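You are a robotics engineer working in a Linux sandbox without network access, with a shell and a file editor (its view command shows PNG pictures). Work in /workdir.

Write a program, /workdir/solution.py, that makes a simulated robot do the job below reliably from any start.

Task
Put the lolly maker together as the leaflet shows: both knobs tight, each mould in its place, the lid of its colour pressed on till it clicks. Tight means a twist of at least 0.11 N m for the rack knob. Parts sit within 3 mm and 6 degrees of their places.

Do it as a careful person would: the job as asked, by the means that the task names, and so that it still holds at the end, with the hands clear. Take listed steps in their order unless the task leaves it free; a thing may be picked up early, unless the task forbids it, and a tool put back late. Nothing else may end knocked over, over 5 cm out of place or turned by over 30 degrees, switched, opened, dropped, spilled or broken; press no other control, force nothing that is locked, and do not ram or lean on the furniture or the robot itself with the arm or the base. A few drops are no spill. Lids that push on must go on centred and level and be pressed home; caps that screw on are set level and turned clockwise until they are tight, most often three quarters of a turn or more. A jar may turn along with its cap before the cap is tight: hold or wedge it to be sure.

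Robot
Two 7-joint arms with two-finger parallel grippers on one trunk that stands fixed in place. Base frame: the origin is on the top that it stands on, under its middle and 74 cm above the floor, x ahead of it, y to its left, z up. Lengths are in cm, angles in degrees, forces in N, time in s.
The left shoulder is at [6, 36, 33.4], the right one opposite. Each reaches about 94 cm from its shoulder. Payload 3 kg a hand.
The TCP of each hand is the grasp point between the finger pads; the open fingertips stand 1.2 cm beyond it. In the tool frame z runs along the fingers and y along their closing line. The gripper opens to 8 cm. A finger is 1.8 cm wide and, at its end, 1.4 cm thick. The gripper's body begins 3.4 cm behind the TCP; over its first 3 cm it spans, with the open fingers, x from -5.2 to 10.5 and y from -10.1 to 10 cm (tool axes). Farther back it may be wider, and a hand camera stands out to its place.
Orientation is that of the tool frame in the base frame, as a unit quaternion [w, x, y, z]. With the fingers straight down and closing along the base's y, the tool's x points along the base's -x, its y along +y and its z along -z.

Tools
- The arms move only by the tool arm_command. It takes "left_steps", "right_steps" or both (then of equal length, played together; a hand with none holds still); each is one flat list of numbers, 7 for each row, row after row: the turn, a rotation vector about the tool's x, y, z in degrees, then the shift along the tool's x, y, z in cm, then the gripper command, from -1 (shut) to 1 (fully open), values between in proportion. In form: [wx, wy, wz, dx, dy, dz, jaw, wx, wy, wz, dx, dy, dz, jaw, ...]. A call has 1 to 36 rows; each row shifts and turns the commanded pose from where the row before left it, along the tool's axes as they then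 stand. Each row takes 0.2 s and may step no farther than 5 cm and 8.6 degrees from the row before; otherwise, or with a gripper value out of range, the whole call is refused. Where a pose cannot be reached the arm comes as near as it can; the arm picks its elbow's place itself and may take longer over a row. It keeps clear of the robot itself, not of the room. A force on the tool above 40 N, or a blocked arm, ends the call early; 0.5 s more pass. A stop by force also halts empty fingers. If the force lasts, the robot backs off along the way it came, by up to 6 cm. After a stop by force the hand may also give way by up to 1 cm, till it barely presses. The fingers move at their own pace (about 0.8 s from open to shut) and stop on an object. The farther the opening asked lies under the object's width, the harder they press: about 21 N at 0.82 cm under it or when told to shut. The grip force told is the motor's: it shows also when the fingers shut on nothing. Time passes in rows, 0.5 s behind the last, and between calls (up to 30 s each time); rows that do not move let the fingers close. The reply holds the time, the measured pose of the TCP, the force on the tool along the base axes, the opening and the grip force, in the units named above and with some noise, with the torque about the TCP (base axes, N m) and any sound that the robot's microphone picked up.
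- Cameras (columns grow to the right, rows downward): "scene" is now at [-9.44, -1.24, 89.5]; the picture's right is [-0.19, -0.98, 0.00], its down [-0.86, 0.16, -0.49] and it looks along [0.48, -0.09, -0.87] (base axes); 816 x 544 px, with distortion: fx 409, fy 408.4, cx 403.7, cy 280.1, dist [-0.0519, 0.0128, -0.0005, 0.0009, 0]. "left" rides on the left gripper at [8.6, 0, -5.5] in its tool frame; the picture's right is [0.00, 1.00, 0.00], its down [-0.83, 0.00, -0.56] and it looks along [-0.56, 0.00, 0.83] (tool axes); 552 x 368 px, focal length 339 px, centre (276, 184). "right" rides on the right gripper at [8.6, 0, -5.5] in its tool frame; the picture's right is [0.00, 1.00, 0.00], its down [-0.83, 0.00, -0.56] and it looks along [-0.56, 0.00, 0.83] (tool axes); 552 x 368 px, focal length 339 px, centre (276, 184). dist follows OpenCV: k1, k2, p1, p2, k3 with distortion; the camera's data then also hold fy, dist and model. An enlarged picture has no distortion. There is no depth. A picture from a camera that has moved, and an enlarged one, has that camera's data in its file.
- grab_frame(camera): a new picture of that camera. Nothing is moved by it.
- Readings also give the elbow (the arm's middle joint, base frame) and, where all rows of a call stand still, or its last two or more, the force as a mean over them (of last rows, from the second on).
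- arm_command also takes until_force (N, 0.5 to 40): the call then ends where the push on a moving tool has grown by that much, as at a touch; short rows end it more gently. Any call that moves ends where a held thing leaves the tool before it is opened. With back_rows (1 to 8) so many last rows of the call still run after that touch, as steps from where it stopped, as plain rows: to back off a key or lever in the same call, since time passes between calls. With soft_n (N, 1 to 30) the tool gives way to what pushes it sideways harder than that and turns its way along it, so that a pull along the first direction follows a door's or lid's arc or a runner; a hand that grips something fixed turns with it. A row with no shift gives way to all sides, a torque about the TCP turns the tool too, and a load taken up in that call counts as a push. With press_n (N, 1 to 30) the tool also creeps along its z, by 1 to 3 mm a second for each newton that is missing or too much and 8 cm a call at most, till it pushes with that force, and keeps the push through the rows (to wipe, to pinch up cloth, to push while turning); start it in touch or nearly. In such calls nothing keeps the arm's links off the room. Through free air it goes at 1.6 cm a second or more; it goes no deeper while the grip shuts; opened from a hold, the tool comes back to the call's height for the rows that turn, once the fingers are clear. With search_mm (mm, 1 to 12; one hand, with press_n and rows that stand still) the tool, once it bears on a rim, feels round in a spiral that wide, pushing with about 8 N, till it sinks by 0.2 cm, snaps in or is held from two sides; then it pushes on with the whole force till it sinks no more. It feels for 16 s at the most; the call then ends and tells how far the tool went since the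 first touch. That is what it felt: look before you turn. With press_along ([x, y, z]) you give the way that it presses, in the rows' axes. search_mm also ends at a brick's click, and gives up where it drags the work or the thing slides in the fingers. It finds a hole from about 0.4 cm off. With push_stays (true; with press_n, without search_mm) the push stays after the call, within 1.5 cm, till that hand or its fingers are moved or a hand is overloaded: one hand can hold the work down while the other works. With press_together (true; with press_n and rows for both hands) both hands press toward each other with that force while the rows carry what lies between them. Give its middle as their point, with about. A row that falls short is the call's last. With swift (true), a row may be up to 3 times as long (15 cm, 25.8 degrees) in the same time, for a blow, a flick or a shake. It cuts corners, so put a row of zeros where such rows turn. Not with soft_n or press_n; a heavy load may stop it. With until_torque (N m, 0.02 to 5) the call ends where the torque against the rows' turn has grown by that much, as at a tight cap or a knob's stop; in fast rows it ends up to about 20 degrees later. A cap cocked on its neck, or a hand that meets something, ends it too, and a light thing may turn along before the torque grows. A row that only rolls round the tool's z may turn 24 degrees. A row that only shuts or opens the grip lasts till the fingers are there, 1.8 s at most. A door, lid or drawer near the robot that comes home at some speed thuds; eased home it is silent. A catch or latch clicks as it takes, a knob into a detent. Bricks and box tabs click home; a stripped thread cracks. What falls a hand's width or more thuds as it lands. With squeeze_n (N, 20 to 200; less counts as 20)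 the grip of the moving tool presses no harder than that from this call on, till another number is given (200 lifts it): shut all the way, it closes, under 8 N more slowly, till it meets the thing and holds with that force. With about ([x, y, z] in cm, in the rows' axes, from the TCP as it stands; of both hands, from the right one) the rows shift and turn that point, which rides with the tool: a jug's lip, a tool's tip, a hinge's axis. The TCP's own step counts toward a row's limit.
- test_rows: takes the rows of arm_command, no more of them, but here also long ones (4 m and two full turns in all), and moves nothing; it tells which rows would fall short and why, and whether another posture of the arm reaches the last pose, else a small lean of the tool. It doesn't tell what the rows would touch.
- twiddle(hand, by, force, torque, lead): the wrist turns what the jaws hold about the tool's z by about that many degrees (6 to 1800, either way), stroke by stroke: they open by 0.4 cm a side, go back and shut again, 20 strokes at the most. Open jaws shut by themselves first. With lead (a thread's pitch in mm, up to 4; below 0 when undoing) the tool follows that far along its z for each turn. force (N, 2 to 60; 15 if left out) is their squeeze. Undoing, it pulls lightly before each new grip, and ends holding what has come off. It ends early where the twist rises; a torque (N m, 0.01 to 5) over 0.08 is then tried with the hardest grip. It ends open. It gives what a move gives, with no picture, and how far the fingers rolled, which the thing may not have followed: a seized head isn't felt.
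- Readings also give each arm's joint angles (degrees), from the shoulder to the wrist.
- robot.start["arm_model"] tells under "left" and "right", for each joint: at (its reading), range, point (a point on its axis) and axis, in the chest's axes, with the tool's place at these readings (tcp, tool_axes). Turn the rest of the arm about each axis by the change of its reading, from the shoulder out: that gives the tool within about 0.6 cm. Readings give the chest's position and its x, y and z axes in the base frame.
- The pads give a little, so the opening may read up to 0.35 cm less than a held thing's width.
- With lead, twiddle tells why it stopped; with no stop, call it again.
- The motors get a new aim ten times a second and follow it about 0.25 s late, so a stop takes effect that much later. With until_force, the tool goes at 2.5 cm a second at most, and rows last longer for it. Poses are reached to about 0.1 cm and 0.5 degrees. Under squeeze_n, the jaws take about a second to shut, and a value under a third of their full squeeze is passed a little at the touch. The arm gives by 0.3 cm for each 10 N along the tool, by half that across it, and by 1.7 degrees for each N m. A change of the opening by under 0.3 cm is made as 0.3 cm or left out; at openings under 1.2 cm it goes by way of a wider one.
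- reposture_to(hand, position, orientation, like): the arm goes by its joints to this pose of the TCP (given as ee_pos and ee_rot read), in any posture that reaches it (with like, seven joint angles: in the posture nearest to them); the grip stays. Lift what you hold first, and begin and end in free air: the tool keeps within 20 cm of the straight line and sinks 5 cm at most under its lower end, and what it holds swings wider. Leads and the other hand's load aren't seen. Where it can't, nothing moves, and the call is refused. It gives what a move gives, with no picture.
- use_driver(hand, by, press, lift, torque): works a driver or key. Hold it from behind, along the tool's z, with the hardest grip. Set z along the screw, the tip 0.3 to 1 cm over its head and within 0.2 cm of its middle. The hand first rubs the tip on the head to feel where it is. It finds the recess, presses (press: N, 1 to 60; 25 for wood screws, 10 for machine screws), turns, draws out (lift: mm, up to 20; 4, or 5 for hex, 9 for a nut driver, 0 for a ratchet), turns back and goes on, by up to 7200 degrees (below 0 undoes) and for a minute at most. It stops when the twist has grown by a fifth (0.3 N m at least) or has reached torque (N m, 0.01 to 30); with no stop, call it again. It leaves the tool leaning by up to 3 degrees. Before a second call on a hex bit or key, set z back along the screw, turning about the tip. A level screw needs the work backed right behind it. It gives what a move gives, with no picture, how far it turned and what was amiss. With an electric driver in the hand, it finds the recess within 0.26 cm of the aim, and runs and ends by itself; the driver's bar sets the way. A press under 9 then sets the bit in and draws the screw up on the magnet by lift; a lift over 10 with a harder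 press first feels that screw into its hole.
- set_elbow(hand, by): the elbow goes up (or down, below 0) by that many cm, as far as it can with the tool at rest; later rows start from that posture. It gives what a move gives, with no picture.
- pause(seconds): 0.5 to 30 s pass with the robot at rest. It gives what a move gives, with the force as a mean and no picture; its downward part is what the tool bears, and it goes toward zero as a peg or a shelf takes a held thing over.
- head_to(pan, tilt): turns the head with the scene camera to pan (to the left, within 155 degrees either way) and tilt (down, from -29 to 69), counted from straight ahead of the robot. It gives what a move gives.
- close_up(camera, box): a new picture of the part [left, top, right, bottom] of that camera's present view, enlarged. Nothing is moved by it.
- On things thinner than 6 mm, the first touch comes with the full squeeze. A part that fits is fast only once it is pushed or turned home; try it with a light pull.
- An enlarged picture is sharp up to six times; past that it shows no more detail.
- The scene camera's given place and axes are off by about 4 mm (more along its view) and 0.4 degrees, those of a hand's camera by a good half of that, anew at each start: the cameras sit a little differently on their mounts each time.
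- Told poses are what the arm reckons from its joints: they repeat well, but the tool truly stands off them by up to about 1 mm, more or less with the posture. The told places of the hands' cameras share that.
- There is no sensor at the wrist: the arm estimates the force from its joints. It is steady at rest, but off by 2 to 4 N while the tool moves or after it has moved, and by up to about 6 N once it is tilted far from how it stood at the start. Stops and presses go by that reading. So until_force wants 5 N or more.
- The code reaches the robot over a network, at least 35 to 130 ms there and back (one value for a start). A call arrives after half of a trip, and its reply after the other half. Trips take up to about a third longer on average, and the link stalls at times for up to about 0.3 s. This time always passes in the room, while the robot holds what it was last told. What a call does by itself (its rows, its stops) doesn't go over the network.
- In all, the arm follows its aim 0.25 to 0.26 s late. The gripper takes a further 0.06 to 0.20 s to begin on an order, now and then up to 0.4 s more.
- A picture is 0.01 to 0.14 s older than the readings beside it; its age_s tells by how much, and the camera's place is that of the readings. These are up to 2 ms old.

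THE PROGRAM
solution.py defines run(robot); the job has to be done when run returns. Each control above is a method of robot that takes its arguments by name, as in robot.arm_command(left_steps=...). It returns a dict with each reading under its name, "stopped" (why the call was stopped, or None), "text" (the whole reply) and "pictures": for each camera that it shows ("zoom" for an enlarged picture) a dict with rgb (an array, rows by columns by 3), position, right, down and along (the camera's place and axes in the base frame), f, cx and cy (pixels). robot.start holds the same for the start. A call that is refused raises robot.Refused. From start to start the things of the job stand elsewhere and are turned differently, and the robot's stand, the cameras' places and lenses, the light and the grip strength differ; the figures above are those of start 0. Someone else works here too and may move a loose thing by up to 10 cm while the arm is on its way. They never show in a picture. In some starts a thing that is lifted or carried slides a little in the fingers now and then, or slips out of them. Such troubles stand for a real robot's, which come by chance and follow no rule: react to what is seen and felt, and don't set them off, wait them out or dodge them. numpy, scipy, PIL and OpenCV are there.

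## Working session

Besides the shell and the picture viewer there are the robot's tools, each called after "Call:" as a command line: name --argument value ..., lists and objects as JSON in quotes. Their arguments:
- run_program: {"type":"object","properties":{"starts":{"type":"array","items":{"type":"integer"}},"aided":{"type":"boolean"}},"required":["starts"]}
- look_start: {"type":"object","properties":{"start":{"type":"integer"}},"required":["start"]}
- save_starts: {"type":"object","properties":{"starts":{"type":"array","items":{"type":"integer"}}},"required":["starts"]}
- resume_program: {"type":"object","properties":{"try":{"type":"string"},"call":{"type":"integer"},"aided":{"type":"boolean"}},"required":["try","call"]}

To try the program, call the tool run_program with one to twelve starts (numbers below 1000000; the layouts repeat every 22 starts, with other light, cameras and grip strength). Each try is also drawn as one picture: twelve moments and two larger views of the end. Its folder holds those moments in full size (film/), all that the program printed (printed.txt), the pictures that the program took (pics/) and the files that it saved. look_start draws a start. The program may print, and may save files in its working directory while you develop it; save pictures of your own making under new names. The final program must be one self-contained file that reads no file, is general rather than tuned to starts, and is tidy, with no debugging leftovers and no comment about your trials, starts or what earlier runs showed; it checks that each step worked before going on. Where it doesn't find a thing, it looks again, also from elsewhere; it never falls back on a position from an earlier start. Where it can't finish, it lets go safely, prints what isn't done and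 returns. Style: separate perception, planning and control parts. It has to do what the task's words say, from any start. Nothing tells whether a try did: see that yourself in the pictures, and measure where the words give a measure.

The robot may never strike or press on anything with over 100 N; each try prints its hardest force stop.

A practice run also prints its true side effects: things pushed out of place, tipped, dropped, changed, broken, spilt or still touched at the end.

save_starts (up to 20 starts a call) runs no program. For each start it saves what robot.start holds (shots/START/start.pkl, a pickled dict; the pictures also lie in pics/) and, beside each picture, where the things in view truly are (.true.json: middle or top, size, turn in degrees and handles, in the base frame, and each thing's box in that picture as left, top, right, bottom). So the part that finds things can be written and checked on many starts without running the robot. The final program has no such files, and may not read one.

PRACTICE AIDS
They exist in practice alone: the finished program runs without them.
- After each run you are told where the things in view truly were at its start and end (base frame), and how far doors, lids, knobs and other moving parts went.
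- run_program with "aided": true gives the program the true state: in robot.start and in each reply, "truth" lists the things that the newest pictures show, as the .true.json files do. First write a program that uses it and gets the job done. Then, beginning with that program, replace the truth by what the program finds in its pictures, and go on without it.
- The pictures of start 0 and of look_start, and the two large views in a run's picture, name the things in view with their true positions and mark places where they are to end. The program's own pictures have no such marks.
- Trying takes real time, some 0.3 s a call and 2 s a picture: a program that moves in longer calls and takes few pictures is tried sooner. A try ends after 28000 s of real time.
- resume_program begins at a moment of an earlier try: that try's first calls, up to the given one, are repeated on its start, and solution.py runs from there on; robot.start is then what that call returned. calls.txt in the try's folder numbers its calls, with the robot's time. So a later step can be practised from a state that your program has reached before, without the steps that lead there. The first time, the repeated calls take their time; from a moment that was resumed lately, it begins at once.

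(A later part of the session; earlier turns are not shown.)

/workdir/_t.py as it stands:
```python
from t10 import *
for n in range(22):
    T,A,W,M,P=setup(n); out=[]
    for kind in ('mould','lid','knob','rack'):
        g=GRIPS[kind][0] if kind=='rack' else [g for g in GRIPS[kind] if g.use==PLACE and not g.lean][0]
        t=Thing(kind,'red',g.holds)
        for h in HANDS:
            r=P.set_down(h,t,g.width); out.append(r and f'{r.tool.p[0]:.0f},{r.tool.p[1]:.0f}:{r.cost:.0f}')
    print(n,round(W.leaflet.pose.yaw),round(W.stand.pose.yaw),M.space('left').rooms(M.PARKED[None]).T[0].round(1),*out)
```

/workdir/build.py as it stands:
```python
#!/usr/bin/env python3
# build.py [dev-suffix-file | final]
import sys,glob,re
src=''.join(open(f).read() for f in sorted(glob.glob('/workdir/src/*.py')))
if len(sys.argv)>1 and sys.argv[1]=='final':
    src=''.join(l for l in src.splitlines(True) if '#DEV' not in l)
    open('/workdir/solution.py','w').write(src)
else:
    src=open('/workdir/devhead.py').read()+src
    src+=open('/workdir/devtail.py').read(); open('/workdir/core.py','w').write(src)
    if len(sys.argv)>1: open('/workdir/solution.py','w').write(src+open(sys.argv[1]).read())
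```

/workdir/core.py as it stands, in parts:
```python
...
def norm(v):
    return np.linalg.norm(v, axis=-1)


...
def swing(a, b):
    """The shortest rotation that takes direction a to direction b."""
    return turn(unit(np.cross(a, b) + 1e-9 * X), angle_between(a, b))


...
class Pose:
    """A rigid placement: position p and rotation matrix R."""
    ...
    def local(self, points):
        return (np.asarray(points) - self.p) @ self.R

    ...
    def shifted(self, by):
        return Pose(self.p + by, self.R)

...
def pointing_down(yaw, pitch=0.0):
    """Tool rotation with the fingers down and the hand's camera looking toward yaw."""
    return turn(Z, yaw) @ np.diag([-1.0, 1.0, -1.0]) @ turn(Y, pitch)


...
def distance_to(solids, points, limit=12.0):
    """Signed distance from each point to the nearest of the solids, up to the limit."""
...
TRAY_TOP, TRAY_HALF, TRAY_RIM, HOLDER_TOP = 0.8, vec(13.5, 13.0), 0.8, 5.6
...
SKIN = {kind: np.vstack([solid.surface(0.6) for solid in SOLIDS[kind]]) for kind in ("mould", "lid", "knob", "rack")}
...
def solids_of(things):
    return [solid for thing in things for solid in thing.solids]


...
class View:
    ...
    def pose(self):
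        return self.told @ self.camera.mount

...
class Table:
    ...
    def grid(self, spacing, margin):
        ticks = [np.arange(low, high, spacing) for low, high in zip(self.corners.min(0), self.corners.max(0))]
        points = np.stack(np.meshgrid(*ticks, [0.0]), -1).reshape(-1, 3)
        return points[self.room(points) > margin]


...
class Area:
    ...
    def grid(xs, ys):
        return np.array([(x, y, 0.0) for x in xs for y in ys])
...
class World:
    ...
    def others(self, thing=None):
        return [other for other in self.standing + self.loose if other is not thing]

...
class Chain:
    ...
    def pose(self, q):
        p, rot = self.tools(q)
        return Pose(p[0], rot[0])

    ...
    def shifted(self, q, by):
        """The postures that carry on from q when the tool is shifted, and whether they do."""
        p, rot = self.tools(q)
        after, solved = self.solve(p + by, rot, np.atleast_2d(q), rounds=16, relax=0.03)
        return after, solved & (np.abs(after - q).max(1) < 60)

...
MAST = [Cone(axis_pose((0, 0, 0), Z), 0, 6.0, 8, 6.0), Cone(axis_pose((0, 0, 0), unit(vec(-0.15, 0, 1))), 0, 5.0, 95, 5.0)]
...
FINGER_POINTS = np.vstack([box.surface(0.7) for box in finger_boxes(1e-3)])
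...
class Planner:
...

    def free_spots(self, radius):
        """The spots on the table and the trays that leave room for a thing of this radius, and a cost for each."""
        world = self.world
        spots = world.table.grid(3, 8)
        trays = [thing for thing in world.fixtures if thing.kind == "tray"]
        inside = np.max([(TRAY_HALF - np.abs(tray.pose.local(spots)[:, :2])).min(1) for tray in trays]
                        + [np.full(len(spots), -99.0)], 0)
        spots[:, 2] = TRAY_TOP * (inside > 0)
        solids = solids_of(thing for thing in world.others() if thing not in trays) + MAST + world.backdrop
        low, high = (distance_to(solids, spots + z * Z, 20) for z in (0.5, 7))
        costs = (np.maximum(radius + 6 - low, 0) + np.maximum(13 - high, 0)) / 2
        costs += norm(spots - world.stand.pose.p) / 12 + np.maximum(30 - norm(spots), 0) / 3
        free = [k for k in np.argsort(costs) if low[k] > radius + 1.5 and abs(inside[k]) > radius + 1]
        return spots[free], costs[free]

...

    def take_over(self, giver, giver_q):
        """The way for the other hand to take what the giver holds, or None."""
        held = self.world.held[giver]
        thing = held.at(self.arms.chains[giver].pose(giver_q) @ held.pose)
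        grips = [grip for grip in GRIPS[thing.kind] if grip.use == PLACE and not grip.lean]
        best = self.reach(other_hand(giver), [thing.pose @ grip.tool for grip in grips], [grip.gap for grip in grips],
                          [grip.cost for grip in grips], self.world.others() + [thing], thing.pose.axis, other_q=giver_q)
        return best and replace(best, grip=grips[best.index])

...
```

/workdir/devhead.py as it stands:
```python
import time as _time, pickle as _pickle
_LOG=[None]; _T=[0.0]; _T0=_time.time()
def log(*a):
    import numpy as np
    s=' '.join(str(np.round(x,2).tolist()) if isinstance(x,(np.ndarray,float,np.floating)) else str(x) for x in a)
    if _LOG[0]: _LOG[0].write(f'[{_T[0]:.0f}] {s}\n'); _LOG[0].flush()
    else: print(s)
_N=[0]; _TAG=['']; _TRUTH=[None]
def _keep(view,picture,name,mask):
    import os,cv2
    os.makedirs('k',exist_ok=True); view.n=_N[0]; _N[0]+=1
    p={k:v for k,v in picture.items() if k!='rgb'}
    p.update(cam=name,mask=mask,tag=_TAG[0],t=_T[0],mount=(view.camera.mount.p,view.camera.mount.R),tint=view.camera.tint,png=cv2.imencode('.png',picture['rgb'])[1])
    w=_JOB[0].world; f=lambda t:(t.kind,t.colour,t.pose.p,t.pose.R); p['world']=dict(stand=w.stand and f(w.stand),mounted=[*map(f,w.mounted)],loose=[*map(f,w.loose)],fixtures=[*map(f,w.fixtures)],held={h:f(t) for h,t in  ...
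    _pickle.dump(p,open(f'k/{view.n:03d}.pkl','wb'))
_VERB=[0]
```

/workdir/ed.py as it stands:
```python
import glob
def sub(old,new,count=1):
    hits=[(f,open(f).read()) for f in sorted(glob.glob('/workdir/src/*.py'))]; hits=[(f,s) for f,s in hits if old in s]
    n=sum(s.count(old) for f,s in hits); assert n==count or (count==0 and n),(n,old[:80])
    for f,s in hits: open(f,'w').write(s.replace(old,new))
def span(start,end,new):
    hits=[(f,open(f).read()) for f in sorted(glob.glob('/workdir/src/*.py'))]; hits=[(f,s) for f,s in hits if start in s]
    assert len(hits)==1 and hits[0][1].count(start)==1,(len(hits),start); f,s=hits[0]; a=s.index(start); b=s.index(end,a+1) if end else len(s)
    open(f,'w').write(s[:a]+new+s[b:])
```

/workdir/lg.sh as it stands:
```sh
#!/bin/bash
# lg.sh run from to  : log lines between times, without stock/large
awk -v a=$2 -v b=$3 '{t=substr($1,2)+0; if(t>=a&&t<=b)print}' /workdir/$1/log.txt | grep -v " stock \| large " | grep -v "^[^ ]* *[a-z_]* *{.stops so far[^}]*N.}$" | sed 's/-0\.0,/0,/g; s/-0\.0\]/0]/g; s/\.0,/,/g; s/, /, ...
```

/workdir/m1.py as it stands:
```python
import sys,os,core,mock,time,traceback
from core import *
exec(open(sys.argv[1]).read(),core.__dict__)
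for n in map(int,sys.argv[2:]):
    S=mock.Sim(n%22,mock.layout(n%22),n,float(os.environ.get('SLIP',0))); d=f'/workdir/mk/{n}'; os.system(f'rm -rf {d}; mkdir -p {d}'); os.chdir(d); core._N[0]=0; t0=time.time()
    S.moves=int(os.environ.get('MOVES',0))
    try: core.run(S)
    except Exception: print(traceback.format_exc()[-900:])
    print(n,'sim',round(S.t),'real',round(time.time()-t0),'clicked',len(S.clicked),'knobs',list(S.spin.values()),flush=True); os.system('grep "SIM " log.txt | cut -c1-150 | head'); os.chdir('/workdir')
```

```bash
cd /workdir && python - <<'E'
from ed import *
span('    def free_spots(self, radius):','    def take_over(','''    def free_spots(self, radius, solids):
        """The spots on the table, or else on a tray, that leave room for this radius; the handiest first, with costs."""
        world = self.world
        spots = world.table.grid(3, 8)
        inside = np.max([np.full(len(spots), -99.0)] + [(TRAY_HALF - np.abs(tray.pose.local(spots)[:, :2])).min(1)
                                                        for tray in world.fixtures if tray.kind == "tray"], 0)
        spots[:, 2] = TRAY_TOP * (inside > 0)
        low, high = (distance_to(solids, spots + z * Z, 20) for z in (0.5, 7))
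        costs = ((np.maximum(radius + 6 - low, 0) + np.maximum(13 - high, 0)) / 2 + 5 * (inside > 0)
                 + norm(spots - world.stand.pose.p) / 12 + np.maximum(30 - norm(spots), 0) / 3)
        free = [k for k in np.argsort(costs) if low[k] > radius + 1.5 and abs(inside[k]) > radius + 1 and spots[k, 0] > 12]
        return spots[free], costs[free]

    def set_down(self, hand, held, width):
        """The way to put a held thing on a free spot, upright if the grip allows it; or None."""
        things, skin = self.world.others(), held.pose(SKIN[held.kind])
        solids = solids_of(thing for thing in things if thing.kind != "tray") + MAST + self.world.backdrop
        rots = [(pointing_down(yaw) @ righting, 4 * (stands == (held.kind == "lid"))) for yaw in range(0, 360, 45)
                for stands, righting in ((True, swing(held.pose.axis, -Z)), (False, np.eye(3)))]
        poses = [(Pose(-(rot @ held.centre) * (1, 1, 0) - min((skin @ rot[2]).min(), (FINGER_POINTS @ rot[2]).min() - 0.2) * Z,
                       rot), cost) for rot, cost in rots if rot[2, 2] < -0.5]
        spots, costs = self.free_spots(min(norm(skin - held.centre).max(), 6.0), solids)
        for first in range(0, len(spots), 24):
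            choices = [(pose.shifted(spots[k]), width + 1.5, costs[k] + cost)
                       for k in range(len(spots))[first:first + 24:2] for pose, cost in poses
                       if distance_to(solids, pose(skin[::5]) + spots[k], 2).min() > 1]
            reach = choices and self.reach(hand, *zip(*choices), things, load=held)
            if reach:
                return reach
        return None

''')
E
./build.py; sed -i 's/range(22)/range(0,22,2)/; s/    T,A,W,M,P=setup(n); out=\[\]/    T,A,W,M,P=setup(n); out=[]; W.loose=W.loose[:]/' _t.py; time python _t.py
```

```text
0 53 40 [ 5.4 26. ] 44,19:5 44,19:5 56,40:5 44,19:5 44,19:4 44,19:4 59,37:5 41,20:6
2 48 34 [ 5.4 25.9] 53,52:6 41,16:8 53,52:6 62,1:7 65,4:5 65,4:5 59,49:5 None
4 39 36 [ 5.4 26. ] 53,37:4 50,-8:5 53,37:4 50,-8:6 47,-8:4 47,-8:4 56,34:4 29,-11:14
6 38 56 [ 5.4 25.9] 50,40:6 29,4:6 50,40:6 32,7:6 32,7:6 32,7:5 54,40:5 32,11:7
8 52 66 [ 5.5 25.9] 59,43:5 56,4:6 59,43:5 56,4:6 59,43:5 56,1:5 62,40:5 None
10 45 45 [ 5.4 26. ] 56,52:6 38,13:6 59,52:6 38,13:7 44,19:6 38,13:5 63,52:6 None
12 46 45 [ 5.4 25.9] 59,40:5 29,-14:16 59,40:5 59,-2:7 59,40:5 65,4:6 62,40:5 None
14 32 33 [ 5.4 26. ] 47,49:6 59,-2:5 47,49:6 59,-2:5 59,-2:4 59,-2:4 57,40:6 26,-13:14
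16 42 51 [ 5.4 25.9] 59,52:5 59,7:7 59,52:5 59,4:7 59,7:5 59,7:5 66,52:5 30,-14:15
18 42 44 [ 5.4 26. ] 59,-2:3 59,-2:3 59,-2:3 59,-2:3 59,-2:3 59,-2:3 56,-5:3 62,-5:3
20 32 61 [ 5.4 26. ] 53,40:5 62,4:5 53,40:5 62,4:5 59,7:4 59,7:5 57,40:5 None
real	1m56.970s
user	1m56.228s
sys	0m1.226s
```

```bash
cd /workdir && ./build.py d0.py
(python m1.py d0.py 11 > o1.txt 2>&1 &) ; python m1.py d0.py 14 > o2.txt 2>&1; sleep 20; tail -5 o1.txt o2.txt
```

```text
tail: option used in invalid context -- 5
```

```bash
cd /workdir && tail -n 8 o1.txt; tail -n 8 o2.txt; grep -c . mk/11/log.txt mk/14/log.txt; grep TROUBLE mk/11/log.txt mk/14/log.txt
```

```text
The lolly maker is put together.
11 sim 1253 real 248 clicked 6 knobs [2000, 2000]
The lolly maker is put together.
14 sim 1269 real 257 clicked 6 knobs [2000, 2000]
[837] SIM falls green mould [56.09, -7.77, 1.76]
mk/11/log.txt:416
mk/14/log.txt:430
```

```bash
cd /workdir && ./lg.sh mk/14 780 880 150
```

```text
[783] held [0,0,-0.01] [0,-0.46,-0.02] sup 1.0 0.58 1 gap 2.94
[786] advance left short [0,0,0] force [0,0,0.0]
[787] closed left gap 3.41 for 3.35 force [0,0,0.0]
[792] STEP the green mould at the back right
[792] place left [49.61,11.28,6.5] tilt 0.0 4.75 cost 1.54 [9.36,5.1,20.08,136.49,-2.81,38.75,-85.46]
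[804] held [0,0,0.01] [0.01,0.12,-0.01] sup 1.0 0.52 1 gap 3.41
[804] stand [0.02,0,0.0] 0.01 sup 0.99 0.4
[808] advance left short [0,0,0.0] force [0,0,0.0]
[808] held [0,0,0] [0,0.05,-0.01] sup 1.0 0.52 1 gap 3.41
[808] stand [0.01,0,0.01] 0.02 sup 0.92 0.29
[808] SIMTOUCH -0.05 green mould stand
[812] STOP the force on the tool rose 
[812] sunk [0,0,-0.05] force [0,0,0.0]
[815] stand [-0.01,0,0.01] -0.0 sup 0.96 0.58
[815] seated green mould [0,0.01,0.07] tilt 0.07 sup 1.0 0.53
[815] STEP the green mould at the front left
[815] pick green mould [42,-29.8,1.51] tilt 85.96 left move 0.0 6.6 8.0 cost 18.4 [46.21,48.61,21.18,77.76,-21.78,53.84,-52.35]
[820] confirm green mould [42,-29.8,1.51] shift 0.01 sup 1.0 1.0 share 0.94
[820] joint [42,-29.79,1.51] tilt 86.07 sup 1.0
[824] advance left short [0,0,0.0] force [0,0,0.0]
[825] closed left gap 6.6 for 6.6 force [0,0,0.0]
[827] held [0,0,0.02] [0.06,-0.01,-0.06] sup 1.0 0.72 1 gap 6.6
[827] STEP the green mould at the front left
[827] set down left [56.09,-7.77,3.22]
[837] advance left short [0,0,0.0] force [0,0,0.0]
[837] SIM falls green mould [56.09,-7.77,1.76]
[860] stand [0.01,0,0] -0.07 sup 0.95 0.39
[860] mounted 6 loose 9
[860] STEP the green mould at the front left
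[860] pick green mould [58.69,-9.89,1.53] tilt 86.0 right pass 85 2.8 5.0 cost 7.26 [9.02,22.8,18.7,120.4,-10.06,38.84,-113.83]
[862] confirm green mould [58.69,-9.89,1.53] shift 0.01 sup 1.0 1.0 share 0.95
[862] joint [58.7,-9.9,1.54] tilt 86.12 sup 1.0
[866] advance right short [0,0,0.0] force [0,0,0.0]
[866] closed right gap 2.95 for 2.8 force [0,0,0.0]
[869] held [0.01,0,0] [-0.03,0.04,0.0] sup 1.0 0.44 1 gap 2.95
[869] STEP the green mould at the front left
[874] held [0,0,0.0] [-0.02,-0.02,0.01] sup 1.0 0.44 1 gap 2.95
[874] pass [51.26,3.69,16.21] [-17.2,33.04,54.83,125.95,-48.2,21.96,-167.99] [53.1,6.87,17.81] [-0.44,26.96,5.95,107.69,53.17,87.2,11.26] 2.45
[878] held [0.01,0,0] [-0.01,-0.05,0] sup 1.0 0.47 1 gap 2.95
```

Call:
run_program --starts '[88,94,96,97,98,99,100]'

```text
start 88: the program ran to its end; ended at 1440 s after 744 calls; force stops 1, the hardest at 40 N; side effects: none; picture: runs/027_start88/film.png
truly, at the start (base frame, cm): lolly stand middle [46.5, 0.4, 3.0], turned 40.0 degrees; mould rack middle [22.3, -17.3, 2.2], turned 45.0 degrees; red lolly mould middle [28.1, -24.9, 4.1], turned 45.0 degrees; yellow lolly mould middle [47.3, -14.2, 3.3], turned 116.0 degrees; green lolly mould middle [31.0, -35.1, 4.1], turned 155.0 degrees; green lolly mould middle [18.2, -7.6, 3.3], turned -63.0 degrees; red lolly mould middle [29.1, -42.7, 1.5], turned 43.0 degrees; yellow lolly mould middle [55.4, -11.6, 3.3], turned 75.0 degrees; rack knob middle [78.0, 12.1, 1.6], turned 1.0 degrees; rack knob middle [80.3, 17.8, 1.6], turned 35.0 degrees; red lolly lid middle [70.6, 22.3, 5.5], turned 47.0 degrees; yellow lolly lid middle [71.3, 1.1, 2.3], turned 147.0 degrees; green lolly lid middle [70.2, 32.9, 5.5], turned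 47.0 degrees; green lolly lid middle [77.0, 33.0, 3.1], turned -106.0 degrees; red lolly lid middle [65.1, 27.3, 5.5], turned 47.0 degrees; yellow lolly lid middle [75.7, 27.8, 5.5], turned 47.0 degrees
truly, at the end (base frame, cm): lolly stand middle [46.5, 0.1, 3.0], turned 38.0 degrees; mould rack middle [46.6, 0.1, 4.4], turned 38.0 degrees; red lolly mould middle [40.4, -1.1, 4.1], turned -13.0 degrees; yellow lolly mould middle [52.9, 1.2, 4.1], turned -144.0 degrees; green lolly mould middle [44.0, -5.7, 4.1], turned 97.0 degrees; green lolly mould middle [49.2, 5.8, 4.1], turned -106.0 degrees; red lolly mould middle [48.4, -2.2, 4.1], turned 67.0 degrees; yellow lolly mould middle [44.8, 2.3, 4.1], turned 118.0 degrees; rack knob middle [38.1, -6.6, 5.5], turned 134.0 degrees; rack knob middle [55.0, 6.7, 5.5], turned 6.0 degrees; red lolly lid middle [48.4, -2.2, 6.7], turned -12.0 degrees; yellow lolly lid middle [52.9, 1.2, 6.7], turned -139.0 degrees; green lolly lid middle [49.2, 5.8, 6.7], turned 9.0 degrees; green lolly lid middle [44.0, -5.7, 6.7], turned -130.0 degrees; red lolly lid middle [40.4, -1.1, 6.7], turned -110.0 degrees; yellow lolly lid middle [44.8, 2.3, 6.7], turned 29.0 degrees
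Trouble with the left knob: the knob is not down and tight.
The lolly maker is put together.

start 94: the program ran to its end; ended at 1465 s after 767 calls; force stops 0; side effects: none; picture: runs/027_start94/film.png
truly, at the start (base frame, cm): lolly stand middle [46.5, 1.6, 3.0], turned 56.0 degrees; mould rack middle [22.3, -17.3, 2.2], turned 45.0 degrees; red lolly mould middle [30.2, -22.7, 4.1], turned 170.0 degrees; yellow lolly mould middle [36.8, -25.3, 4.1], turned -129.0 degrees; green lolly mould middle [52.5, -9.3, 3.3], turned 54.0 degrees; red lolly mould middle [39.0, -31.0, 3.3], turned -134.0 degrees; yellow lolly mould middle [48.6, -16.4, 3.3], turned 70.0 degrees; rack knob middle [86.5, 31.6, 0.8], turned -36.0 degrees; rack knob middle [69.1, -1.4, 0.8], turned 21.0 degrees; red lolly lid middle [74.0, 19.4, 3.1], turned 24.0 degrees; yellow lolly lid middle [81.9, 9.8, 2.3], turned -75.0 degrees; green lolly lid middle [71.4, 33.2, 5.5], turned 45.0 degrees; green lolly lid middle [65.5, 41.7, 2.3], turned 75.0 degrees; red lolly lid middle [66.1, 27.9, 5.5], turned 45.0 degrees; yellow lolly lid middle [76.7, 27.9, 5.5], turned 45.0 degrees; lid board middle [71.4, 22.6, 2.8], turned 45.0 degrees
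truly, at the end (base frame, cm): lolly stand middle [46.3, 1.6, 3.0], turned 55.0 degrees; mould rack middle [46.4, 1.6, 4.4], turned 55.0 degrees; red lolly mould middle [40.8, -1.4, 4.1], turned 106.0 degrees; yellow lolly mould middle [51.9, 4.7, 4.1], turned -84.0 degrees; green lolly mould middle [45.6, -4.6, 4.1], turned 6.0 degrees; green lolly mould middle [47.2, 7.8, 4.1], turned 63.0 degrees; red lolly mould middle [48.7, 0.1, 4.1], turned -115.0 degrees; yellow lolly mould middle [43.9, 3.2, 4.1], turned 101.0 degrees; rack knob middle [52.5, 10.5, 5.5], turned 42.0 degrees; rack knob middle [40.1, -7.2, 5.5], turned 57.0 degrees; red lolly lid middle [48.7, 0.1, 6.7], turned -23.0 degrees; yellow lolly lid middle [51.9, 4.7, 6.7], turned 174.0 degrees; green lolly lid middle [47.2, 7.8, 6.7], turned -9.0 degrees; green lolly lid middle [45.6, -4.6, 6.7], turned -84.0 degrees; red lolly lid middle [40.8, -1.4, 6.7], turned -100.0 degrees; yellow lolly lid middle [43.9, 3.2, 6.7], turned 11.0 degrees
Trouble with the yellow lid at the front right: the yellow lid slipped out of the left hand.
The lolly maker is put together.

start 96: the program ran to its end; ended at 1428 s after 737 calls; force stops 0; side effects: none; picture: runs/027_start96/film.png
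truly, at the start (base frame, cm): lolly stand middle [42.7, 6.2, 3.0], turned 66.0 degrees; mould rack middle [20.1, -13.2, 2.2], turned 46.0 degrees; red lolly mould middle [28.9, -17.8, 4.1], turned -167.0 degrees; yellow lolly mould middle [38.4, -17.2, 4.1], turned 46.0 degrees; green lolly mould middle [41.1, -28.7, 3.3], turned -157.0 degrees; green lolly mould middle [52.0, -10.5, 3.3], turned -155.0 degrees; red lolly mould middle [25.7, -30.3, 4.1], turned 168.0 degrees; yellow lolly mould middle [46.7, -21.8, 3.3], turned 173.0 degrees; rack knob middle [86.8, 21.1, 1.6], turned 87.0 degrees; rack knob middle [80.2, 13.2, 1.6], turned 16.0 degrees; red lolly lid middle [71.4, 22.6, 5.5], turned 45.0 degrees; yellow lolly lid middle [61.5, -8.0, 2.3], turned 107.0 degrees; green lolly lid middle [71.4, 33.2, 5.5], turned 45.0 degrees; green lolly lid middle [62.2, 12.5, 3.1], turned -91.0 degrees; red lolly lid middle [66.1, 27.9, 5.5], turned 45.0 degrees; yellow lolly lid middle [76.7, 27.9, 5.5], turned 45.0 degrees
truly, at the end (base frame, cm): lolly stand middle [42.5, 6.4, 3.0], turned 66.0 degrees; mould rack middle [42.4, 6.4, 4.4], turned 66.0 degrees; red lolly mould middle [37.6, 2.5, 4.1], turned -161.0 degrees; yellow lolly mould middle [47.4, 10.4, 4.1], turned -49.0 degrees; green lolly mould middle [42.9, 0.0, 4.1], turned -63.0 degrees; green lolly mould middle [42.1, 12.7, 4.1], turned -113.0 degrees; red lolly mould middle [45.1, 5.3, 4.1], turned 137.0 degrees; yellow lolly mould middle [39.8, 7.6, 4.1], turned -137.0 degrees; rack knob middle [38.1, -3.5, 5.5], turned -21.0 degrees; rack knob middle [46.8, 16.2, 5.5], turned -10.0 degrees; red lolly lid middle [37.6, 2.5, 6.7], turned -114.0 degrees; yellow lolly lid middle [47.4,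 10.4, 6.7], turned 144.0 degrees; green lolly lid middle [42.1, 12.7, 6.7], turned 45.0 degrees; green lolly lid middle [42.9, 0.0, 6.7], turned -55.0 degrees; red lolly lid middle [45.1, 5.3, 6.7], turned 2.0 degrees; yellow lolly lid middle [39.8, 7.6, 6.7], turned -48.0 degrees
Trouble with the yellow mould at the front right: the left hand has missed the yellow mould.
The lolly maker is put together.

start 97: the program ran to its end; ended at 1531 s after 774 calls; force stops 1, the hardest at 40 N; side effects: none; picture: runs/027_start97/film.png
truly, at the start (base frame, cm): lolly stand middle [42.8, 5.0, 3.0], turned 63.0 degrees; mould rack middle [18.1, -16.7, 2.2], turned 56.0 degrees; red lolly mould middle [25.3, -23.1, 4.1], turned 56.0 degrees; yellow lolly mould middle [43.6, -17.4, 3.3], turned 85.0 degrees; green lolly mould middle [41.7, -31.3, 3.3], turned 177.0 degrees; green lolly mould middle [53.9, -14.5, 3.3], turned -129.0 degrees; red lolly mould middle [24.5, -37.2, 4.1], turned 150.0 degrees; yellow lolly mould middle [64.0, 0.5, 3.3], turned 173.0 degrees; rack knob middle [84.7, 13.7, 0.8], turned -160.0 degrees; rack knob middle [86.3, 20.3, 1.6], turned 70.0 degrees; red lolly lid middle [76.0, 21.3, 3.1], turned 32.0 degrees; yellow lolly lid middle [73.5, 10.4, 3.1], turned 24.0 degrees; green lolly lid middle [71.4, 33.2, 5.5], turned 45.0 degrees; green lolly lid middle [77.1, 40.4, 2.3], turned 61.0 degrees; red lolly lid middle [66.1, 27.9, 5.5], turned 45.0 degrees; yellow lolly lid middle [76.7, 27.9, 5.5], turned 45.0 degrees
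truly, at the end (base frame, cm): lolly stand middle [43.6, 7.1, 3.0], turned 62.0 degrees; mould rack middle [43.6, 7.1, 4.4], turned 62.0 degrees; red lolly mould middle [38.4, 3.4, 4.1], turned 56.0 degrees; yellow lolly mould middle [48.9, 10.7, 4.1], turned -138.0 degrees; green lolly mould middle [43.6, 0.9, 4.1], turned 128.0 degrees; green lolly mould middle [43.7, 13.3, 4.1], turned -76.0 degrees; red lolly mould middle [46.3, 5.7, 4.1], turned 160.0 degrees; yellow lolly mould middle [41.1, 8.4, 4.1], turned -58.0 degrees; rack knob middle [38.5, -2.4, 5.6], turned 43.0 degrees; rack knob middle [48.6, 16.7, 5.5], turned -139.0 degrees; red lolly lid middle [46.3, 5.7, 6.7], turned 91.0 degrees; yellow lolly lid middle [48.9, 10.7, 6.7], turned -116.0 degrees; green lolly lid middle [43.7, 13.3, 6.7], turned 27.0 degrees; green lolly lid middle [43.6, 0.9, 6.7], turned -7.0 degrees; red lolly lid middle [38.4, 3.4, 6.7], turned -64.0 degrees; yellow lolly lid middle [41.1, 8.4, 6.7], turned -13.0 degrees
Trouble with the left knob: the knob is not down and tight.
The lolly maker is put together.

start 98: the program ran to its end; ended at 1329 s after 686 calls; force stops 0; side effects: none; picture: runs/027_start98/film.png
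truly, at the start (base frame, cm): lolly stand middle [47.1, 2.4, 3.0], turned 45.0 degrees; mould rack middle [20.2, -16.5, 2.2], turned 50.0 degrees; red lolly mould middle [29.7, -19.3, 4.1], turned 61.0 degrees; yellow lolly mould middle [34.3, -14.9, 4.1], turned -132.0 degrees; green lolly mould middle [24.8, -37.7, 4.1], turned 99.0 degrees; green lolly mould middle [63.8, -0.8, 3.3], turned -144.0 degrees; red lolly mould middle [34.6, -36.1, 3.3], turned 1.0 degrees; yellow lolly mould middle [47.3, -13.4, 3.3], turned 93.0 degrees; rack knob middle [85.3, 28.2, 1.1], turned 75.0 degrees; rack knob middle [59.3, 25.7, 1.6], turned -130.0 degrees; red lolly lid middle [71.0, 22.2, 5.5], turned 44.0 degrees; yellow lolly lid middle [65.6, 39.2, 2.3], turned -105.0 degrees; green lolly lid middle [71.1, 32.8, 5.5], turned 44.0 degrees; green lolly lid middle [59.5, 33.8, 2.3], turned -143.0 degrees; red lolly lid middle [65.7, 27.6, 5.5], turned 44.0 degrees; yellow lolly lid middle [76.3, 27.5, 5.5], turned 44.0 degrees
truly, at the end (base frame, cm): lolly stand middle [47.0, 2.9, 3.0], turned 43.0 degrees; mould rack middle [47.0, 3.0, 4.4], turned 43.0 degrees; red lolly mould middle [41.0, 1.2, 4.1], turned 64.0 degrees; yellow lolly mould middle [53.1, 4.6, 4.1], turned 1.0 degrees; green lolly mould middle [45.0, -3.0, 4.1], turned 60.0 degrees; green lolly mould middle [49.2, 8.8, 4.1], turned -118.0 degrees; red lolly mould middle [49.1, 0.8, 4.1], turned 83.0 degrees; yellow lolly mould middle [45.1, 5.0, 4.1], turned 94.0 degrees; rack knob middle [39.1, -4.5, 5.5], turned -163.0 degrees; rack knob middle [54.9, 10.3, 5.5], turned 164.0 degrees; red lolly lid middle [49.1, 0.8, 6.7], turned -7.0 degrees; yellow lolly lid middle [53.1, 4.6, 6.7], turned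 -36.0 degrees; green lolly lid middle [49.2, 8.8, 6.7], turned 6.0 degrees; green lolly lid middle [45.0, -3.0, 6.7], turned -65.0 degrees; red lolly lid middle [41.0, 1.2, 6.7], turned -71.0 degrees; yellow lolly lid middle [45.1, 5.0, 6.7], turned -1.0 degrees
Trouble with the right knob: there is no grip on any knob for it.
The lolly maker is put together.

start 99: the program ran to its end; ended at 571 s after 368 calls; force stops 0; side effects: none; picture: runs/027_start99/film.png
truly, at the start (base frame, cm): lolly stand middle [43.8, 8.2, 3.0], turned 23.0 degrees; mould rack middle [22.3, -17.3, 2.2], turned 45.0 degrees; red lolly mould middle [29.0, -27.9, 4.1], turned -64.0 degrees; yellow lolly mould middle [24.5, -0.8, 3.3], turned 132.0 degrees; green lolly mould middle [18.5, -38.7, 1.5], turned 146.0 degrees; green lolly mould middle [44.3, -15.1, 3.3], turned -140.0 degrees; red lolly mould middle [28.4, -35.8, 4.1], turned -61.0 degrees; yellow lolly mould middle [55.1, -6.4, 3.3], turned -157.0 degrees; rack knob middle [81.3, 10.7, 0.8], turned -131.0 degrees; rack knob middle [69.0, -0.7, 0.8], turned 23.0 degrees; red lolly lid middle [71.4, 22.6, 5.5], turned 45.0 degrees; yellow lolly lid middle [70.3, 13.6, 3.1], turned 114.0 degrees; green lolly lid middle [71.4, 33.2, 5.5], turned 45.0 degrees; green lolly lid middle [78.8, 21.8, 3.1], turned 126.0 degrees; red lolly lid middle [66.1, 27.9, 5.5], turned 45.0 degrees; yellow lolly lid middle [76.7, 27.9, 5.5], turned 45.0 degrees
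truly, at the end (base frame, cm): lolly stand middle [43.7, 8.3, 3.0], turned 25.0 degrees; mould rack middle [43.7, 8.3, 4.4], turned 25.0 degrees; red lolly mould middle [29.0, -27.9, 4.1], turned -64.0 degrees; yellow lolly mould middle [24.5, -0.8, 3.3], turned 132.0 degrees; green lolly mould middle [18.5, -38.7, 1.5], turned 146.0 degrees; green lolly mould middle [44.3, -15.1, 3.3], turned -140.0 degrees; red lolly mould middle [28.4, -35.8, 4.1], turned -61.0 degrees; yellow lolly mould middle [55.1, -6.4, 3.3], turned -157.0 degrees; rack knob middle [81.3, 10.7, 0.8], turned -131.0 degrees; rack knob middle [33.9, 3.8, 6.1], turned -163.0 degrees; red lolly lid middle [71.4, 22.6, 5.5], turned 45.0 degrees; yellow lolly lid middle [70.3, 13.6, 3.1], turned 114.0 degrees; green lolly lid middle [71.4, 33.2, 5.5], turned 45.0 degrees; green lolly lid middle [78.8, 21.8, 3.1], turned 126.0 degrees; red lolly lid middle [66.1, 27.9, 5.5], turned 45.0 degrees; yellow lolly lid middle [76.7, 27.9, 5.5], turned 45.0 degrees
Trouble with the left knob: there is no way to the knob.
Trouble with the left knob: there is no way to the knob.
Trouble with the left knob: there is no way to the knob.
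Trouble with the left knob: there is no way to the knob.
Trouble with the left knob: there is no way to the knob.
Trouble with the left knob: there is no way to the knob.
Trouble with the left knob: there is no way to the knob.
Trouble with the left knob: there is no way to the knob.
Trouble with the left knob: there is no way to the knob.
Not done: the left knob, the right knob, the red mould at the back left, the yellow mould at the back middle, the green mould at the back right, the green mould at the front left, the red mould at the front middle, the yellow mould at the front right, the red lid at the back left, the yellow lid at the back middle, the green lid at the back right, the green lid at the front left, the red lid at the front middle, the yellow lid at the front right.

start 100: the program ran to its end; ended at 1293 s after 675 calls; force stops 0; side effects: none; picture: runs/027_start100/film.png
truly, at the start (base frame, cm): lolly stand middle [48.2, 4.9, 3.0], turned 45.0 degrees; mould rack middle [18.8, -16.2, 2.2], turned 47.0 degrees; red lolly mould middle [28.4, -21.3, 4.1], turned 121.0 degrees; yellow lolly mould middle [52.4, -8.7, 3.3], turned 28.0 degrees; green lolly mould middle [24.1, -38.8, 4.1], turned -34.0 degrees; green lolly mould middle [35.5, -25.0, 4.1], turned 144.0 degrees; red lolly mould middle [22.7, -29.7, 4.1], turned -113.0 degrees; yellow lolly mould middle [50.1, -16.2, 3.3], turned -108.0 degrees; rack knob middle [85.6, 24.7, 1.6], turned 29.0 degrees; rack knob middle [73.5, 10.3, 1.6], turned 163.0 degrees; red lolly lid middle [71.9, 22.0, 5.5], turned 41.0 degrees; yellow lolly lid middle [87.1, 18.4, 3.1], turned 92.0 degrees; green lolly lid middle [72.6, 32.6, 5.5], turned 41.0 degrees; green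 lolly lid middle [66.1, -5.1, 2.3], turned 20.0 degrees; red lolly lid middle [67.0, 27.6, 5.5], turned 41.0 degrees; yellow lolly lid middle [77.6, 27.0, 5.5], turned 41.0 degrees
truly, at the end (base frame, cm): lolly stand middle [48.2, 5.0, 3.0], turned 45.0 degrees; mould rack middle [48.2, 5.0, 4.4], turned 45.0 degrees; red lolly mould middle [42.2, 3.1, 4.1], turned 129.0 degrees; yellow lolly mould middle [46.2, 7.0, 4.1], turned 60.0 degrees; green lolly mould middle [46.2, -1.0, 4.1], turned -61.0 degrees; green lolly mould middle [50.1, 11.0, 4.1], turned 137.0 degrees; red lolly mould middle [50.3, 2.9, 4.1], turned -80.0 degrees; yellow lolly mould middle [54.3, 6.9, 4.1], turned -66.0 degrees; rack knob middle [55.8, 12.6, 5.5], turned -98.0 degrees; rack knob middle [40.6, -2.7, 5.6], turned 120.0 degrees; red lolly lid middle [50.3, 2.9, 6.7], turned -7.0 degrees; yellow lolly lid middle [54.3, 6.9, 6.7], turned -129.0 degrees; green lolly lid middle [50.1, 11.0, 6.7], turned 17.0 degrees; green lolly lid middle [46.2, -1.0, 6.7], turned 145.0 degrees; red lolly lid middle [42.2, 3.1, 6.7], turned -95.0 degrees; yellow lolly lid middle [46.2, 7.0, 6.7], turned 7.0 degrees
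The lolly maker is put together.
```

```bash
cd /workdir
echo 99; ./lg.sh runs/027_start99 290 400 170 | grep -v "advance\|joint" | head -30; for s in 88 97; do echo $s; grep -n "twiddle\|screw\|TROUBLE\|seated knob" runs/027_start$s/log.txt | cut -c1-260; done
```

```text
99
[291] held [-0.01,0,0.01] [-0.02,0.04,0.0] sup 0.97 0.41 1 gap 2.61
[291] stand [0.03,-0.05,0] -0.01 sup 0.96 0.29
[294] STOP row 10 (right hand): force 
[294] sunk [-0.02,-0.06,0.66] force [-0.5,-2.4,2.0]
[297] stand [-0.07,-0.02,0] 0.51 sup 0.85 0.33
[297] seated knob [0.01,0.01,0.65] tilt 0.15 sup 1.0 0.62
[297] STEP the left knob
[308] stand [-0.07,0,0] -0.26 sup 0.96 0.5
[314] closed left gap 2.59 for 2.6 force [0.3,-0.7,0.2]
[314] TROUBLE there is no way to the knob 
[329] stand [0.01,0.08,-0.01] -0.07 sup 0.92 0.67
[329] mounted 2 loose 13
[329] STEP the left knob
[338] stand [-0.07,0.02,0.0] -0.18 sup 0.96 0.5
[344] closed left gap 2.59 for 2.6 force [0.1,0.3,0.0]
[344] TROUBLE there is no way to the knob 
[359] stand [0.05,-0.02,-0.01] 0.43 sup 0.91 0.67
[359] mounted 2 loose 13
[359] STEP the left knob
[367] stand [-0.07,0.03,0.0] -0.21 sup 0.95 0.5
[378] closed left gap 2.59 for 2.6 force [-0.7,0.7,0.4]
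[378] TROUBLE there is no way to the knob 
[393] stand [0.06,0.01,-0.01] 0.46 sup 0.93 0.68
[393] mounted 2 loose 13
[393] STEP the left knob
88
76:[280]   seated knob [-0.02, -0.01, 0.59] tilt 0.07 sup 1.0 0.4
81:[290] screw right [-11.75, 4.44, 52.73, 149.67, -7.58, 27.85, -22.41] [-17.26, 29.72, 48.25, 121.88, -33.31, 42.36, -87.31]
85:[343]     twiddle   {'fingers rolled': 600.0, 'strokes': 5}
86:[343]   twiddled [0.01, -0.07, -0.21] 3.87 [0.7, 1.8, -2.0] 26.6
87:[386]     twiddle   {'fingers rolled': 600.0, 'strokes': 5}
88:[386]   twiddled [-0.03, -0.08, -0.38] 3.87 [-0.2, 1.1, -0.1] 81.4
89:[438]     twiddle   {'fingers rolled': 600.0, 'strokes': 5}
90:[438]   twiddled [-0.02, -0.11, -0.37] 3.86 [-0.2, 2.3, 0.0] -25.9
91:[470]     twiddle STOP the force on the tool passed its limit at 40 N (the readings are from after the stop) {'fingers rolled': 353.0, 'strokes': 4}
92:[470]   twiddled [-0.01, -0.1, -0.29] 3.86 [0.3, 4.4, -0.5] -21.9
94:[473]   seated knob [-0.0, 0.0, -0.04] tilt 0.06 sup 1.0 0.27
95:[477] TROUBLE the knob is not down and tight 
121:[509] screw right [-23.28, 6.27, 63.8, 149.54, -11.97, 28.2, -48.47] [13.8, 20.85, 16.62, 123.27, -9.73, 37.09, -103.39]
125:[545]     twiddle STOP the twist at the wrist rose to the torque asked for {'fingers rolled': 77.0, 'strokes': 4}
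126:[545]   twiddled [0.03, -0.02, 0.02] 4.04 [-1.7, 3.3, -1.4] 35.8
128:[549]   seated knob [0.01, -0.04, -0.03] tilt 0.04 sup 1.0 0.26
146:[593]   seated knob [-0.0, -0.0, 0.56] tilt 0.05 sup 0.96 0.31
151:[610] screw left [-13.01, 27.62, 43.8, 122.13, -29.28, 41.02, -60.72] [15.88, 2.92, 26.27, 149.78, -2.79, 27.64, 5.43]
155:[660]     twiddle   {'fingers rolled': 600.0, 'strokes': 5}
156:[660]   twiddled [0.07, 0.08, -0.09] 3.86 [-0.7, -0.3, -1.6] -114.1
157:[702]     twiddle   {'fingers rolled': 600.0, 'strokes': 5}
158:[702]   twiddled [0.15, -0.03, -0.19] 3.86 [0.1, 0.1, -0.9] -169.7
159:[753]     twiddle   {'fingers rolled': 600.0, 'strokes': 5}
160:[753]   twiddled [0.06, 0.1, -0.35] 3.86 [0.0, -0.7, -0.3] -63.1
161:[793]     twiddle STOP the twist at the wrist rose to the torque asked for {'fingers rolled': 405.0, 'strokes': 5}
162:[793]   twiddled [0.17, -0.02, -0.42] 3.86 [-0.3, 0.0, -2.1] -58.4
164:[797]   seated knob [0.0, 0.0, -0.04] tilt 0.03 sup 0.96 0.27
97
73:[310]   seated knob [0.02, -0.01, 0.49] tilt 0.03 sup 1.0 0.66
78:[320] screw right [-15.47, 7.87, 57.9, 147.51, -13.84, 28.99, -38.7] [-35.82, 14.92, 60.27, 142.69, -24.79, 32.24, -71.97]
82:[372]     twiddle   {'fingers rolled': 600.0, 'strokes': 5}
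83:[372]   twiddled [-0.06, -0.08, -0.14] 4.15 [-1.3, -1.3, 0.9] 8.6
84:[415]     twiddle   {'fingers rolled': 600.0, 'strokes': 5}
85:[415]   twiddled [-0.12, -0.1, -0.26] 4.15 [-0.5, -1.3, 0.8] 64.0
86:[458]     twiddle   {'fingers rolled': 600.0, 'strokes': 4}
87:[458]   twiddled [-0.06, -0.14, -0.44] 4.15 [-0.1, 0.0, 0.1] 116.2
88:[488]     twiddle STOP the force on the tool passed its limit at 40 N (the readings are from after the stop) {'fingers rolled': 322.0, 'strokes': 3}
89:[488]   twiddled [-0.11, -0.04, -0.35] 2.55 [-0.2, -1.3, 1.6] 119.8
91:[491]   seated knob [-0.01, 0.01, 0.07] tilt 0.14 sup 1.0 0.56
92:[495] TROUBLE the knob is not down and tight 
120:[552] screw right [-9.26, 11.54, 52.72, 143.41, -18.09, 30.81, -34.19] [7.48, 7.1, 16.5, 143.78, -4.1, 29.47, -89.93]
124:[575]     twiddle STOP the twist at the wrist rose to the torque asked for {'fingers rolled': 22.0, 'strokes': 2}
125:[575]   twiddled [0.03, 0.01, 0.02] 4.05 [-0.1, -1.7, 1.3] 0.3
127:[579]   seated knob [-0.01, -0.02, 0.1] tilt 0.08 sup 1.0 0.45
145:[630]   seated knob [0.0, 0.03, 0.57] tilt 0.05 sup 1.0 0.34
150:[646] screw left [-30.77, 12.15, 52.95, 142.91, -18.98, 31.1, -50.06] [15.08, 7.81, 29.77, 143.82, -7.83, 29.63, -10.73]
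154:[697]     twiddle   {'fingers rolled': 600.0, 'strokes': 5}
155:[697]   twiddled [-0.01, 0.12, -0.17] 3.88 [-0.5, 1.0, 1.0] -95.3
156:[739]     twiddle   {'fingers rolled': 600.0, 'strokes': 5}
157:[739]   twiddled [0.03, 0.08, -0.36] 3.88 [-1.1, 0.9, 0.1] -150.7
158:[789]     twiddle   {'fingers rolled': 600.0, 'strokes': 5}
159:[789]   twiddled [-0.03, 0.13, -0.52] 3.88 [-0.2, 0.4, -0.2] -48.6
160:[828]     twiddle STOP the twist at the wrist rose to the torque asked for {'fingers rolled': 400.0, 'strokes': 5}
161:[828]   twiddled [0.06, 0.09, -0.35] 3.88 [-0.1, 0.2, -0.5] -32.1
163:[831]   seated knob [0.0, 0.0, -0.07] tilt 0.1 sup 0.96 0.29
```

```bash
cd /workdir && ./lg.sh runs/027_start97 486 560 170 | grep -v "advance\|joint" | head -24; grep -n twiddle runs/027_start97/calls.txt | head -5 | cut -c1-300; for r in runs/024_start* runs/027_start* runs/02[23]_start*; do grep -h "screw \|twiddle STOP" $r/log.txt | sed 's/the twist at the wrist rose to the torque asked for/OK/; s/the force on the tool passed its limit at/FORCE/; s/(the readings.*stop)//; s/fingers rolled/r/' | awk -v r=${r#runs/} '/screw/{s=$0; sub(/\] \[-?[0-9.]+, [^]]*\]$/,"]",s); next}{print r, s, $4,$5,$6,$7,$8,$9,$10}' | sed 's/, /,/g' | cut -c1-150; done
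```

```text
[488] twiddle STOP the force on the tool passed its limit at 40 N (the readings are from after the stop) {'fingers rolled': 322,'strokes': 3}
[488] twiddled [-0.11,-0.04,-0.35] 2.55 [-0.2,-1.3,1.6] 119.8
[491] stand [0.09,-0.13,0.0] -0.83 sup 0.78 0.3
[491] seated knob [-0.01,0.01,0.07] tilt 0.14 sup 1.0 0.56
[495] TROUBLE the knob is not down and tight 
[501] posture differs [26.75,-1.71,-30.55,90.84,12.92,97.24,31.38] [44.6,-2.2,-48,90.8,12.3,97.2,31.9]
[533] stand [-0.26,0.5,-0.01] 0.4 sup 0.28 0.62
[533] mounted 2 loose 13
[533] STEP the left knob
[545] stand [0.01,-0.05,0] 0.12 sup 0.96 0.56
[552] closed left gap 2.58 for 2.6 force [1.6,-0.9,0.9]
[552] screw right [-9.26,11.54,52.72,143.41,-18.09,30.81,-34.19] [7.48,7.1,16.5,143.78,-4.1,29.47,-89.93]
[557] stand [0.05,0.15,0] -0.71 sup 0.87 0.61
221:221 371.7 s twiddle
224:224 415.4 s twiddle
227:227 457.9 s twiddle
230:230 487.6 s twiddle
275:275 574.8 s twiddle
024_start46 [350] screw right [-29.93,22.75,73.91,143.92,-39.12,36.06,-107.96] OK {'r': 247.0,'strokes': 5}  
024_start46 [652] screw left [30.29,17.46,-3.05,127.5,1.6,35.08,-1.87] OK {'stops so far': '1,the hardest
024_start47 [291] screw right [-32.43,22.22,72.16,143.17,-37.91,35.86,-106.06] OK {'r': 390.0,'strokes': 5}  
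024_start47 [550] screw left [21.41,11.1,4.49,137.45,-1.66,31.49,-36.68] FORCE 40 N {'stops so far': '1,
024_start47 [631] screw left [21.34,10.61,4.51,138.2,-1.61,31.24,-35.89] FORCE 399 N {'stops so far': '2,
024_start47 [767] screw left [-29.63,8.16,54.98,146.82,-13.8,29.19,-44.14] OK {'stops so far': '2,the hardest
024_start48 [344] screw right [-31.31,31.05,78.31,143.2,-49.63,41.54,-158.82] OK {'r': 365.0,'strokes': 5}  
024_start48 [611] screw left [30.01,12.9,-2.44,134.64,1.01,32.47,1.52] OK {'r': 350.0,'strokes': 4}  
024_start51 [322] screw right [-40.04,22.91,83.94,149.65,-41.98,35.35,-115.37] OK {'r': 380.0,'strokes': 4}  
024_start51 [586] screw left [22.67,9.42,6.93,140.01,-2.22,30.65,-43.04] OK {'r': 399.0,'strokes': 6}  
024_start65 [304] screw right [-28.58,31.54,76.04,141.11,-49.3,42.04,-159.18] OK {'r': 396.0,'strokes': 4}  
024_start65 [567] screw left [29.1,13.53,-2.62,133.71,1.14,32.78,0.36] OK {'r': 376.0,'strokes': 4}  
027_start100 [282] screw right [-3.12,12.39,45.41,140.88,-17.03,31.47,-18.55] OK {'r': 354.0,'strokes': 5}  
027_start100 [526] screw left [-20.38,24.96,45.01,126.16,-28.23,39.13,-60.45] OK {'r': 373.0,'strokes': 5}  
027_start88 [290] screw right [-11.75,4.44,52.73,149.67,-7.58,27.85,-22.41] FORCE 40 N {'r': 353.0,'strokes': 4}
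027_start88 [509] screw right [-23.28,6.27,63.8,149.54,-11.97,28.2,-48.47] OK {'r': 77.0,'strokes': 4}  
027_start88 [610] screw left [-13.01,27.62,43.8,122.13,-29.28,41.02,-60.72] OK {'r': 405.0,'strokes': 5}  
027_start94 [296] screw right [-18.32,7.62,56.06,147.41,-13.13,28.96,-37.47] OK {'r': 336.0,'strokes': 4}  
027_start94 [537] screw left [5.21,16.11,22.88,131.48,-11.09,34.12,-58.12] OK {'r': 376.0,'strokes': 6}  
027_start96 [279] screw right [-35.19,28.19,75.91,142.58,-45.89,39.66,-138.5] OK {'r': 339.0,'strokes': 6}  
027_start96 [588] screw left [-31.01,9.49,54.7,145.64,-15.72,29.77,-47.52] OK {'r': 386.0,'strokes': 6}  
027_start97 [320] screw right [-15.47,7.87,57.9,147.51,-13.84,28.99,-38.7] FORCE 40 N {'r': 322.0,'strokes': 3}
027_start97 [552] screw right [-9.26,11.54,52.72,143.41,-18.09,30.81,-34.19] OK {'r': 22.0,'strokes': 2}  
027_start97 [646] screw left [-30.77,12.15,52.95,142.91,-18.98,31.1,-50.06] OK {'r': 400.0,'strokes': 5}  
027_start98 [317] screw right [-18.59,10.79,58.97,145.49,-18.6,30.21,-48.25] OK {'r': 346.0,'strokes': 4}  
027_start98 [582] screw left [-17.55,25.38,45.04,125.6,-28.51,39.44,-59.84] OK {'r': 373.0,'strokes': 5}  
022_start1 [400] screw right [-25.45,11.07,64.54,146.61,-20.21,30.13,-59.91] OK {'r': 366.0,'strokes': 4}  
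022_start1 [661] screw left [23.51,12.91,4.02,134.63,-1.67,32.5,-34.8] OK {'r': 339.0,'strokes': 4}  
022_start5 [429] screw right [-20.87,28.8,67.76,136.16,-43.17,40.69,-126.54] OK {'r': 365.0,'strokes': 5}  
022_start5 [795] screw left [-27.72,10.81,45.78,142.63,-15.27,30.68,-32.63] OK {'r': 374.0,'strokes': 5}  grep: runs/023_start13/log.txt: No such file or directory
```

```bash
cd /workdir && ./lg.sh runs/024_start47 545 800 190 | grep "twiddle\|closed\|seated\|TROUBLE\|advance\|stand" | sed 's/(the readings are from after the stop)//; s/stops so far/ssf/' | head -40; ls runs/027_start97 runs/027_start97/film; sed -n 228,232p runs/027_start97/calls.txt
```

```text
[545] stand [-0.04,0.07,0.0] 0.06 sup 0.92 0.47
[549] advance right short [0,0.03,-0.07] force [0.1,1.2,1.1]
[550] closed right gap 2.59 for 2.6 force [0,0.9,1.1]
[556] stand [0.03,-0.14,0] -0.25 sup 0.88 0.54
[560] advance left short [0.04,0.04,0.03] force [1.8,0.3,2.7]
[561] closed left gap 2.62 for 2.62 force [3,2.8,3.3]
[592] twiddle STOP the force on the tool passed its limit at 40 N  {'ssf': '1,the hardest at 40 N','fingers rolled': 550,'strokes': 4}
[592] twiddled [-0.07,0.05,-0.2] 4.08 [-1.3,0,1.5] -148.5
[596] stand [-0.13,0.17,0.0] 1.16 sup 0.86 0.54
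[596] seated knob [0.01,0.02,0.51] tilt 0.04 sup 1.0 0.56
[601] TROUBLE the knob is not down and tight 
[615] stand [-0.03,-0.02,0.0] 0.05 sup 0.94 0.73
[624] stand [-0.05,0.1,0.0] -0.08 sup 0.94 0.46
[630] advance right short [-0.03,-0.03,0.02] force [-0.8,0.3,0.6]
[631] closed right gap 2.59 for 2.6 force [-0.7,0.2,0.9]
[637] stand [0.07,-0.12,0.0] -0.22 sup 0.81 0.54
[646] advance left short [-0.04,-0.1,-0.04] force [3.1,1.2,0.5]
[647] closed left gap 2.64 for 2.62 force [1.4,-0.4,0.2]
[686] twiddle {'ssf': '1,the hardest at 40 N','fingers rolled': 600,'strokes': 5}
[686] twiddled [-0.06,0.09,-0.13] 4.13 [-0.6,0.4,0.6] -80.3
[728] twiddle STOP the force on the tool passed its limit at 399 N  {'ssf': '2,the hardest at 399 N','fingers rolled': 600,'strokes': 5}
[728] twiddled [0.03,0.09,-0.14] 3.55 [0.6,0.6,0.3] -130.5
[732] stand [0.08,-0.33,0.0] -0.65 sup 0.11 0.54
[732] TROUBLE the stand is not where it was 
[752] stand [-0.31,-0.26,0] -0.87 sup 0.09 0.72
[761] stand [-0.03,0.17,0.0] 0.11 sup 0.94 0.47
[766] advance right short [-0.01,0.04,-0.04] force [0.7,0.6,0.5]
[767] closed right gap 2.59 for 2.6 force [0.8,1.5,0.3]
[772] stand [0.01,-0.11,0] -0.17 sup 0.88 0.56
[777] advance left short [-0.02,0.03,0.07] force [0.7,1.3,1.5]
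[778] closed left gap 2.64 for 2.62 force [0.3,2.2,1.7]
runs/027_start97:
calls.txt
film
film.png
k
log.txt
pics
printed.txt
solution.py
truth.pkl

runs/027_start97/film:
00_0s.png
01_41s.png
02_75s.png
03_121s.png
04_210s.png
05_372s.png
06_544s.png
07_789s.png
08_975s.png
09_1199s.png
10_1346s.png
11_1531s.png
228 459.3 s arm_command
229 460.1 s arm_command
230 487.6 s twiddle
231 488.8 s arm_command
232 491.3 s arm_command
```

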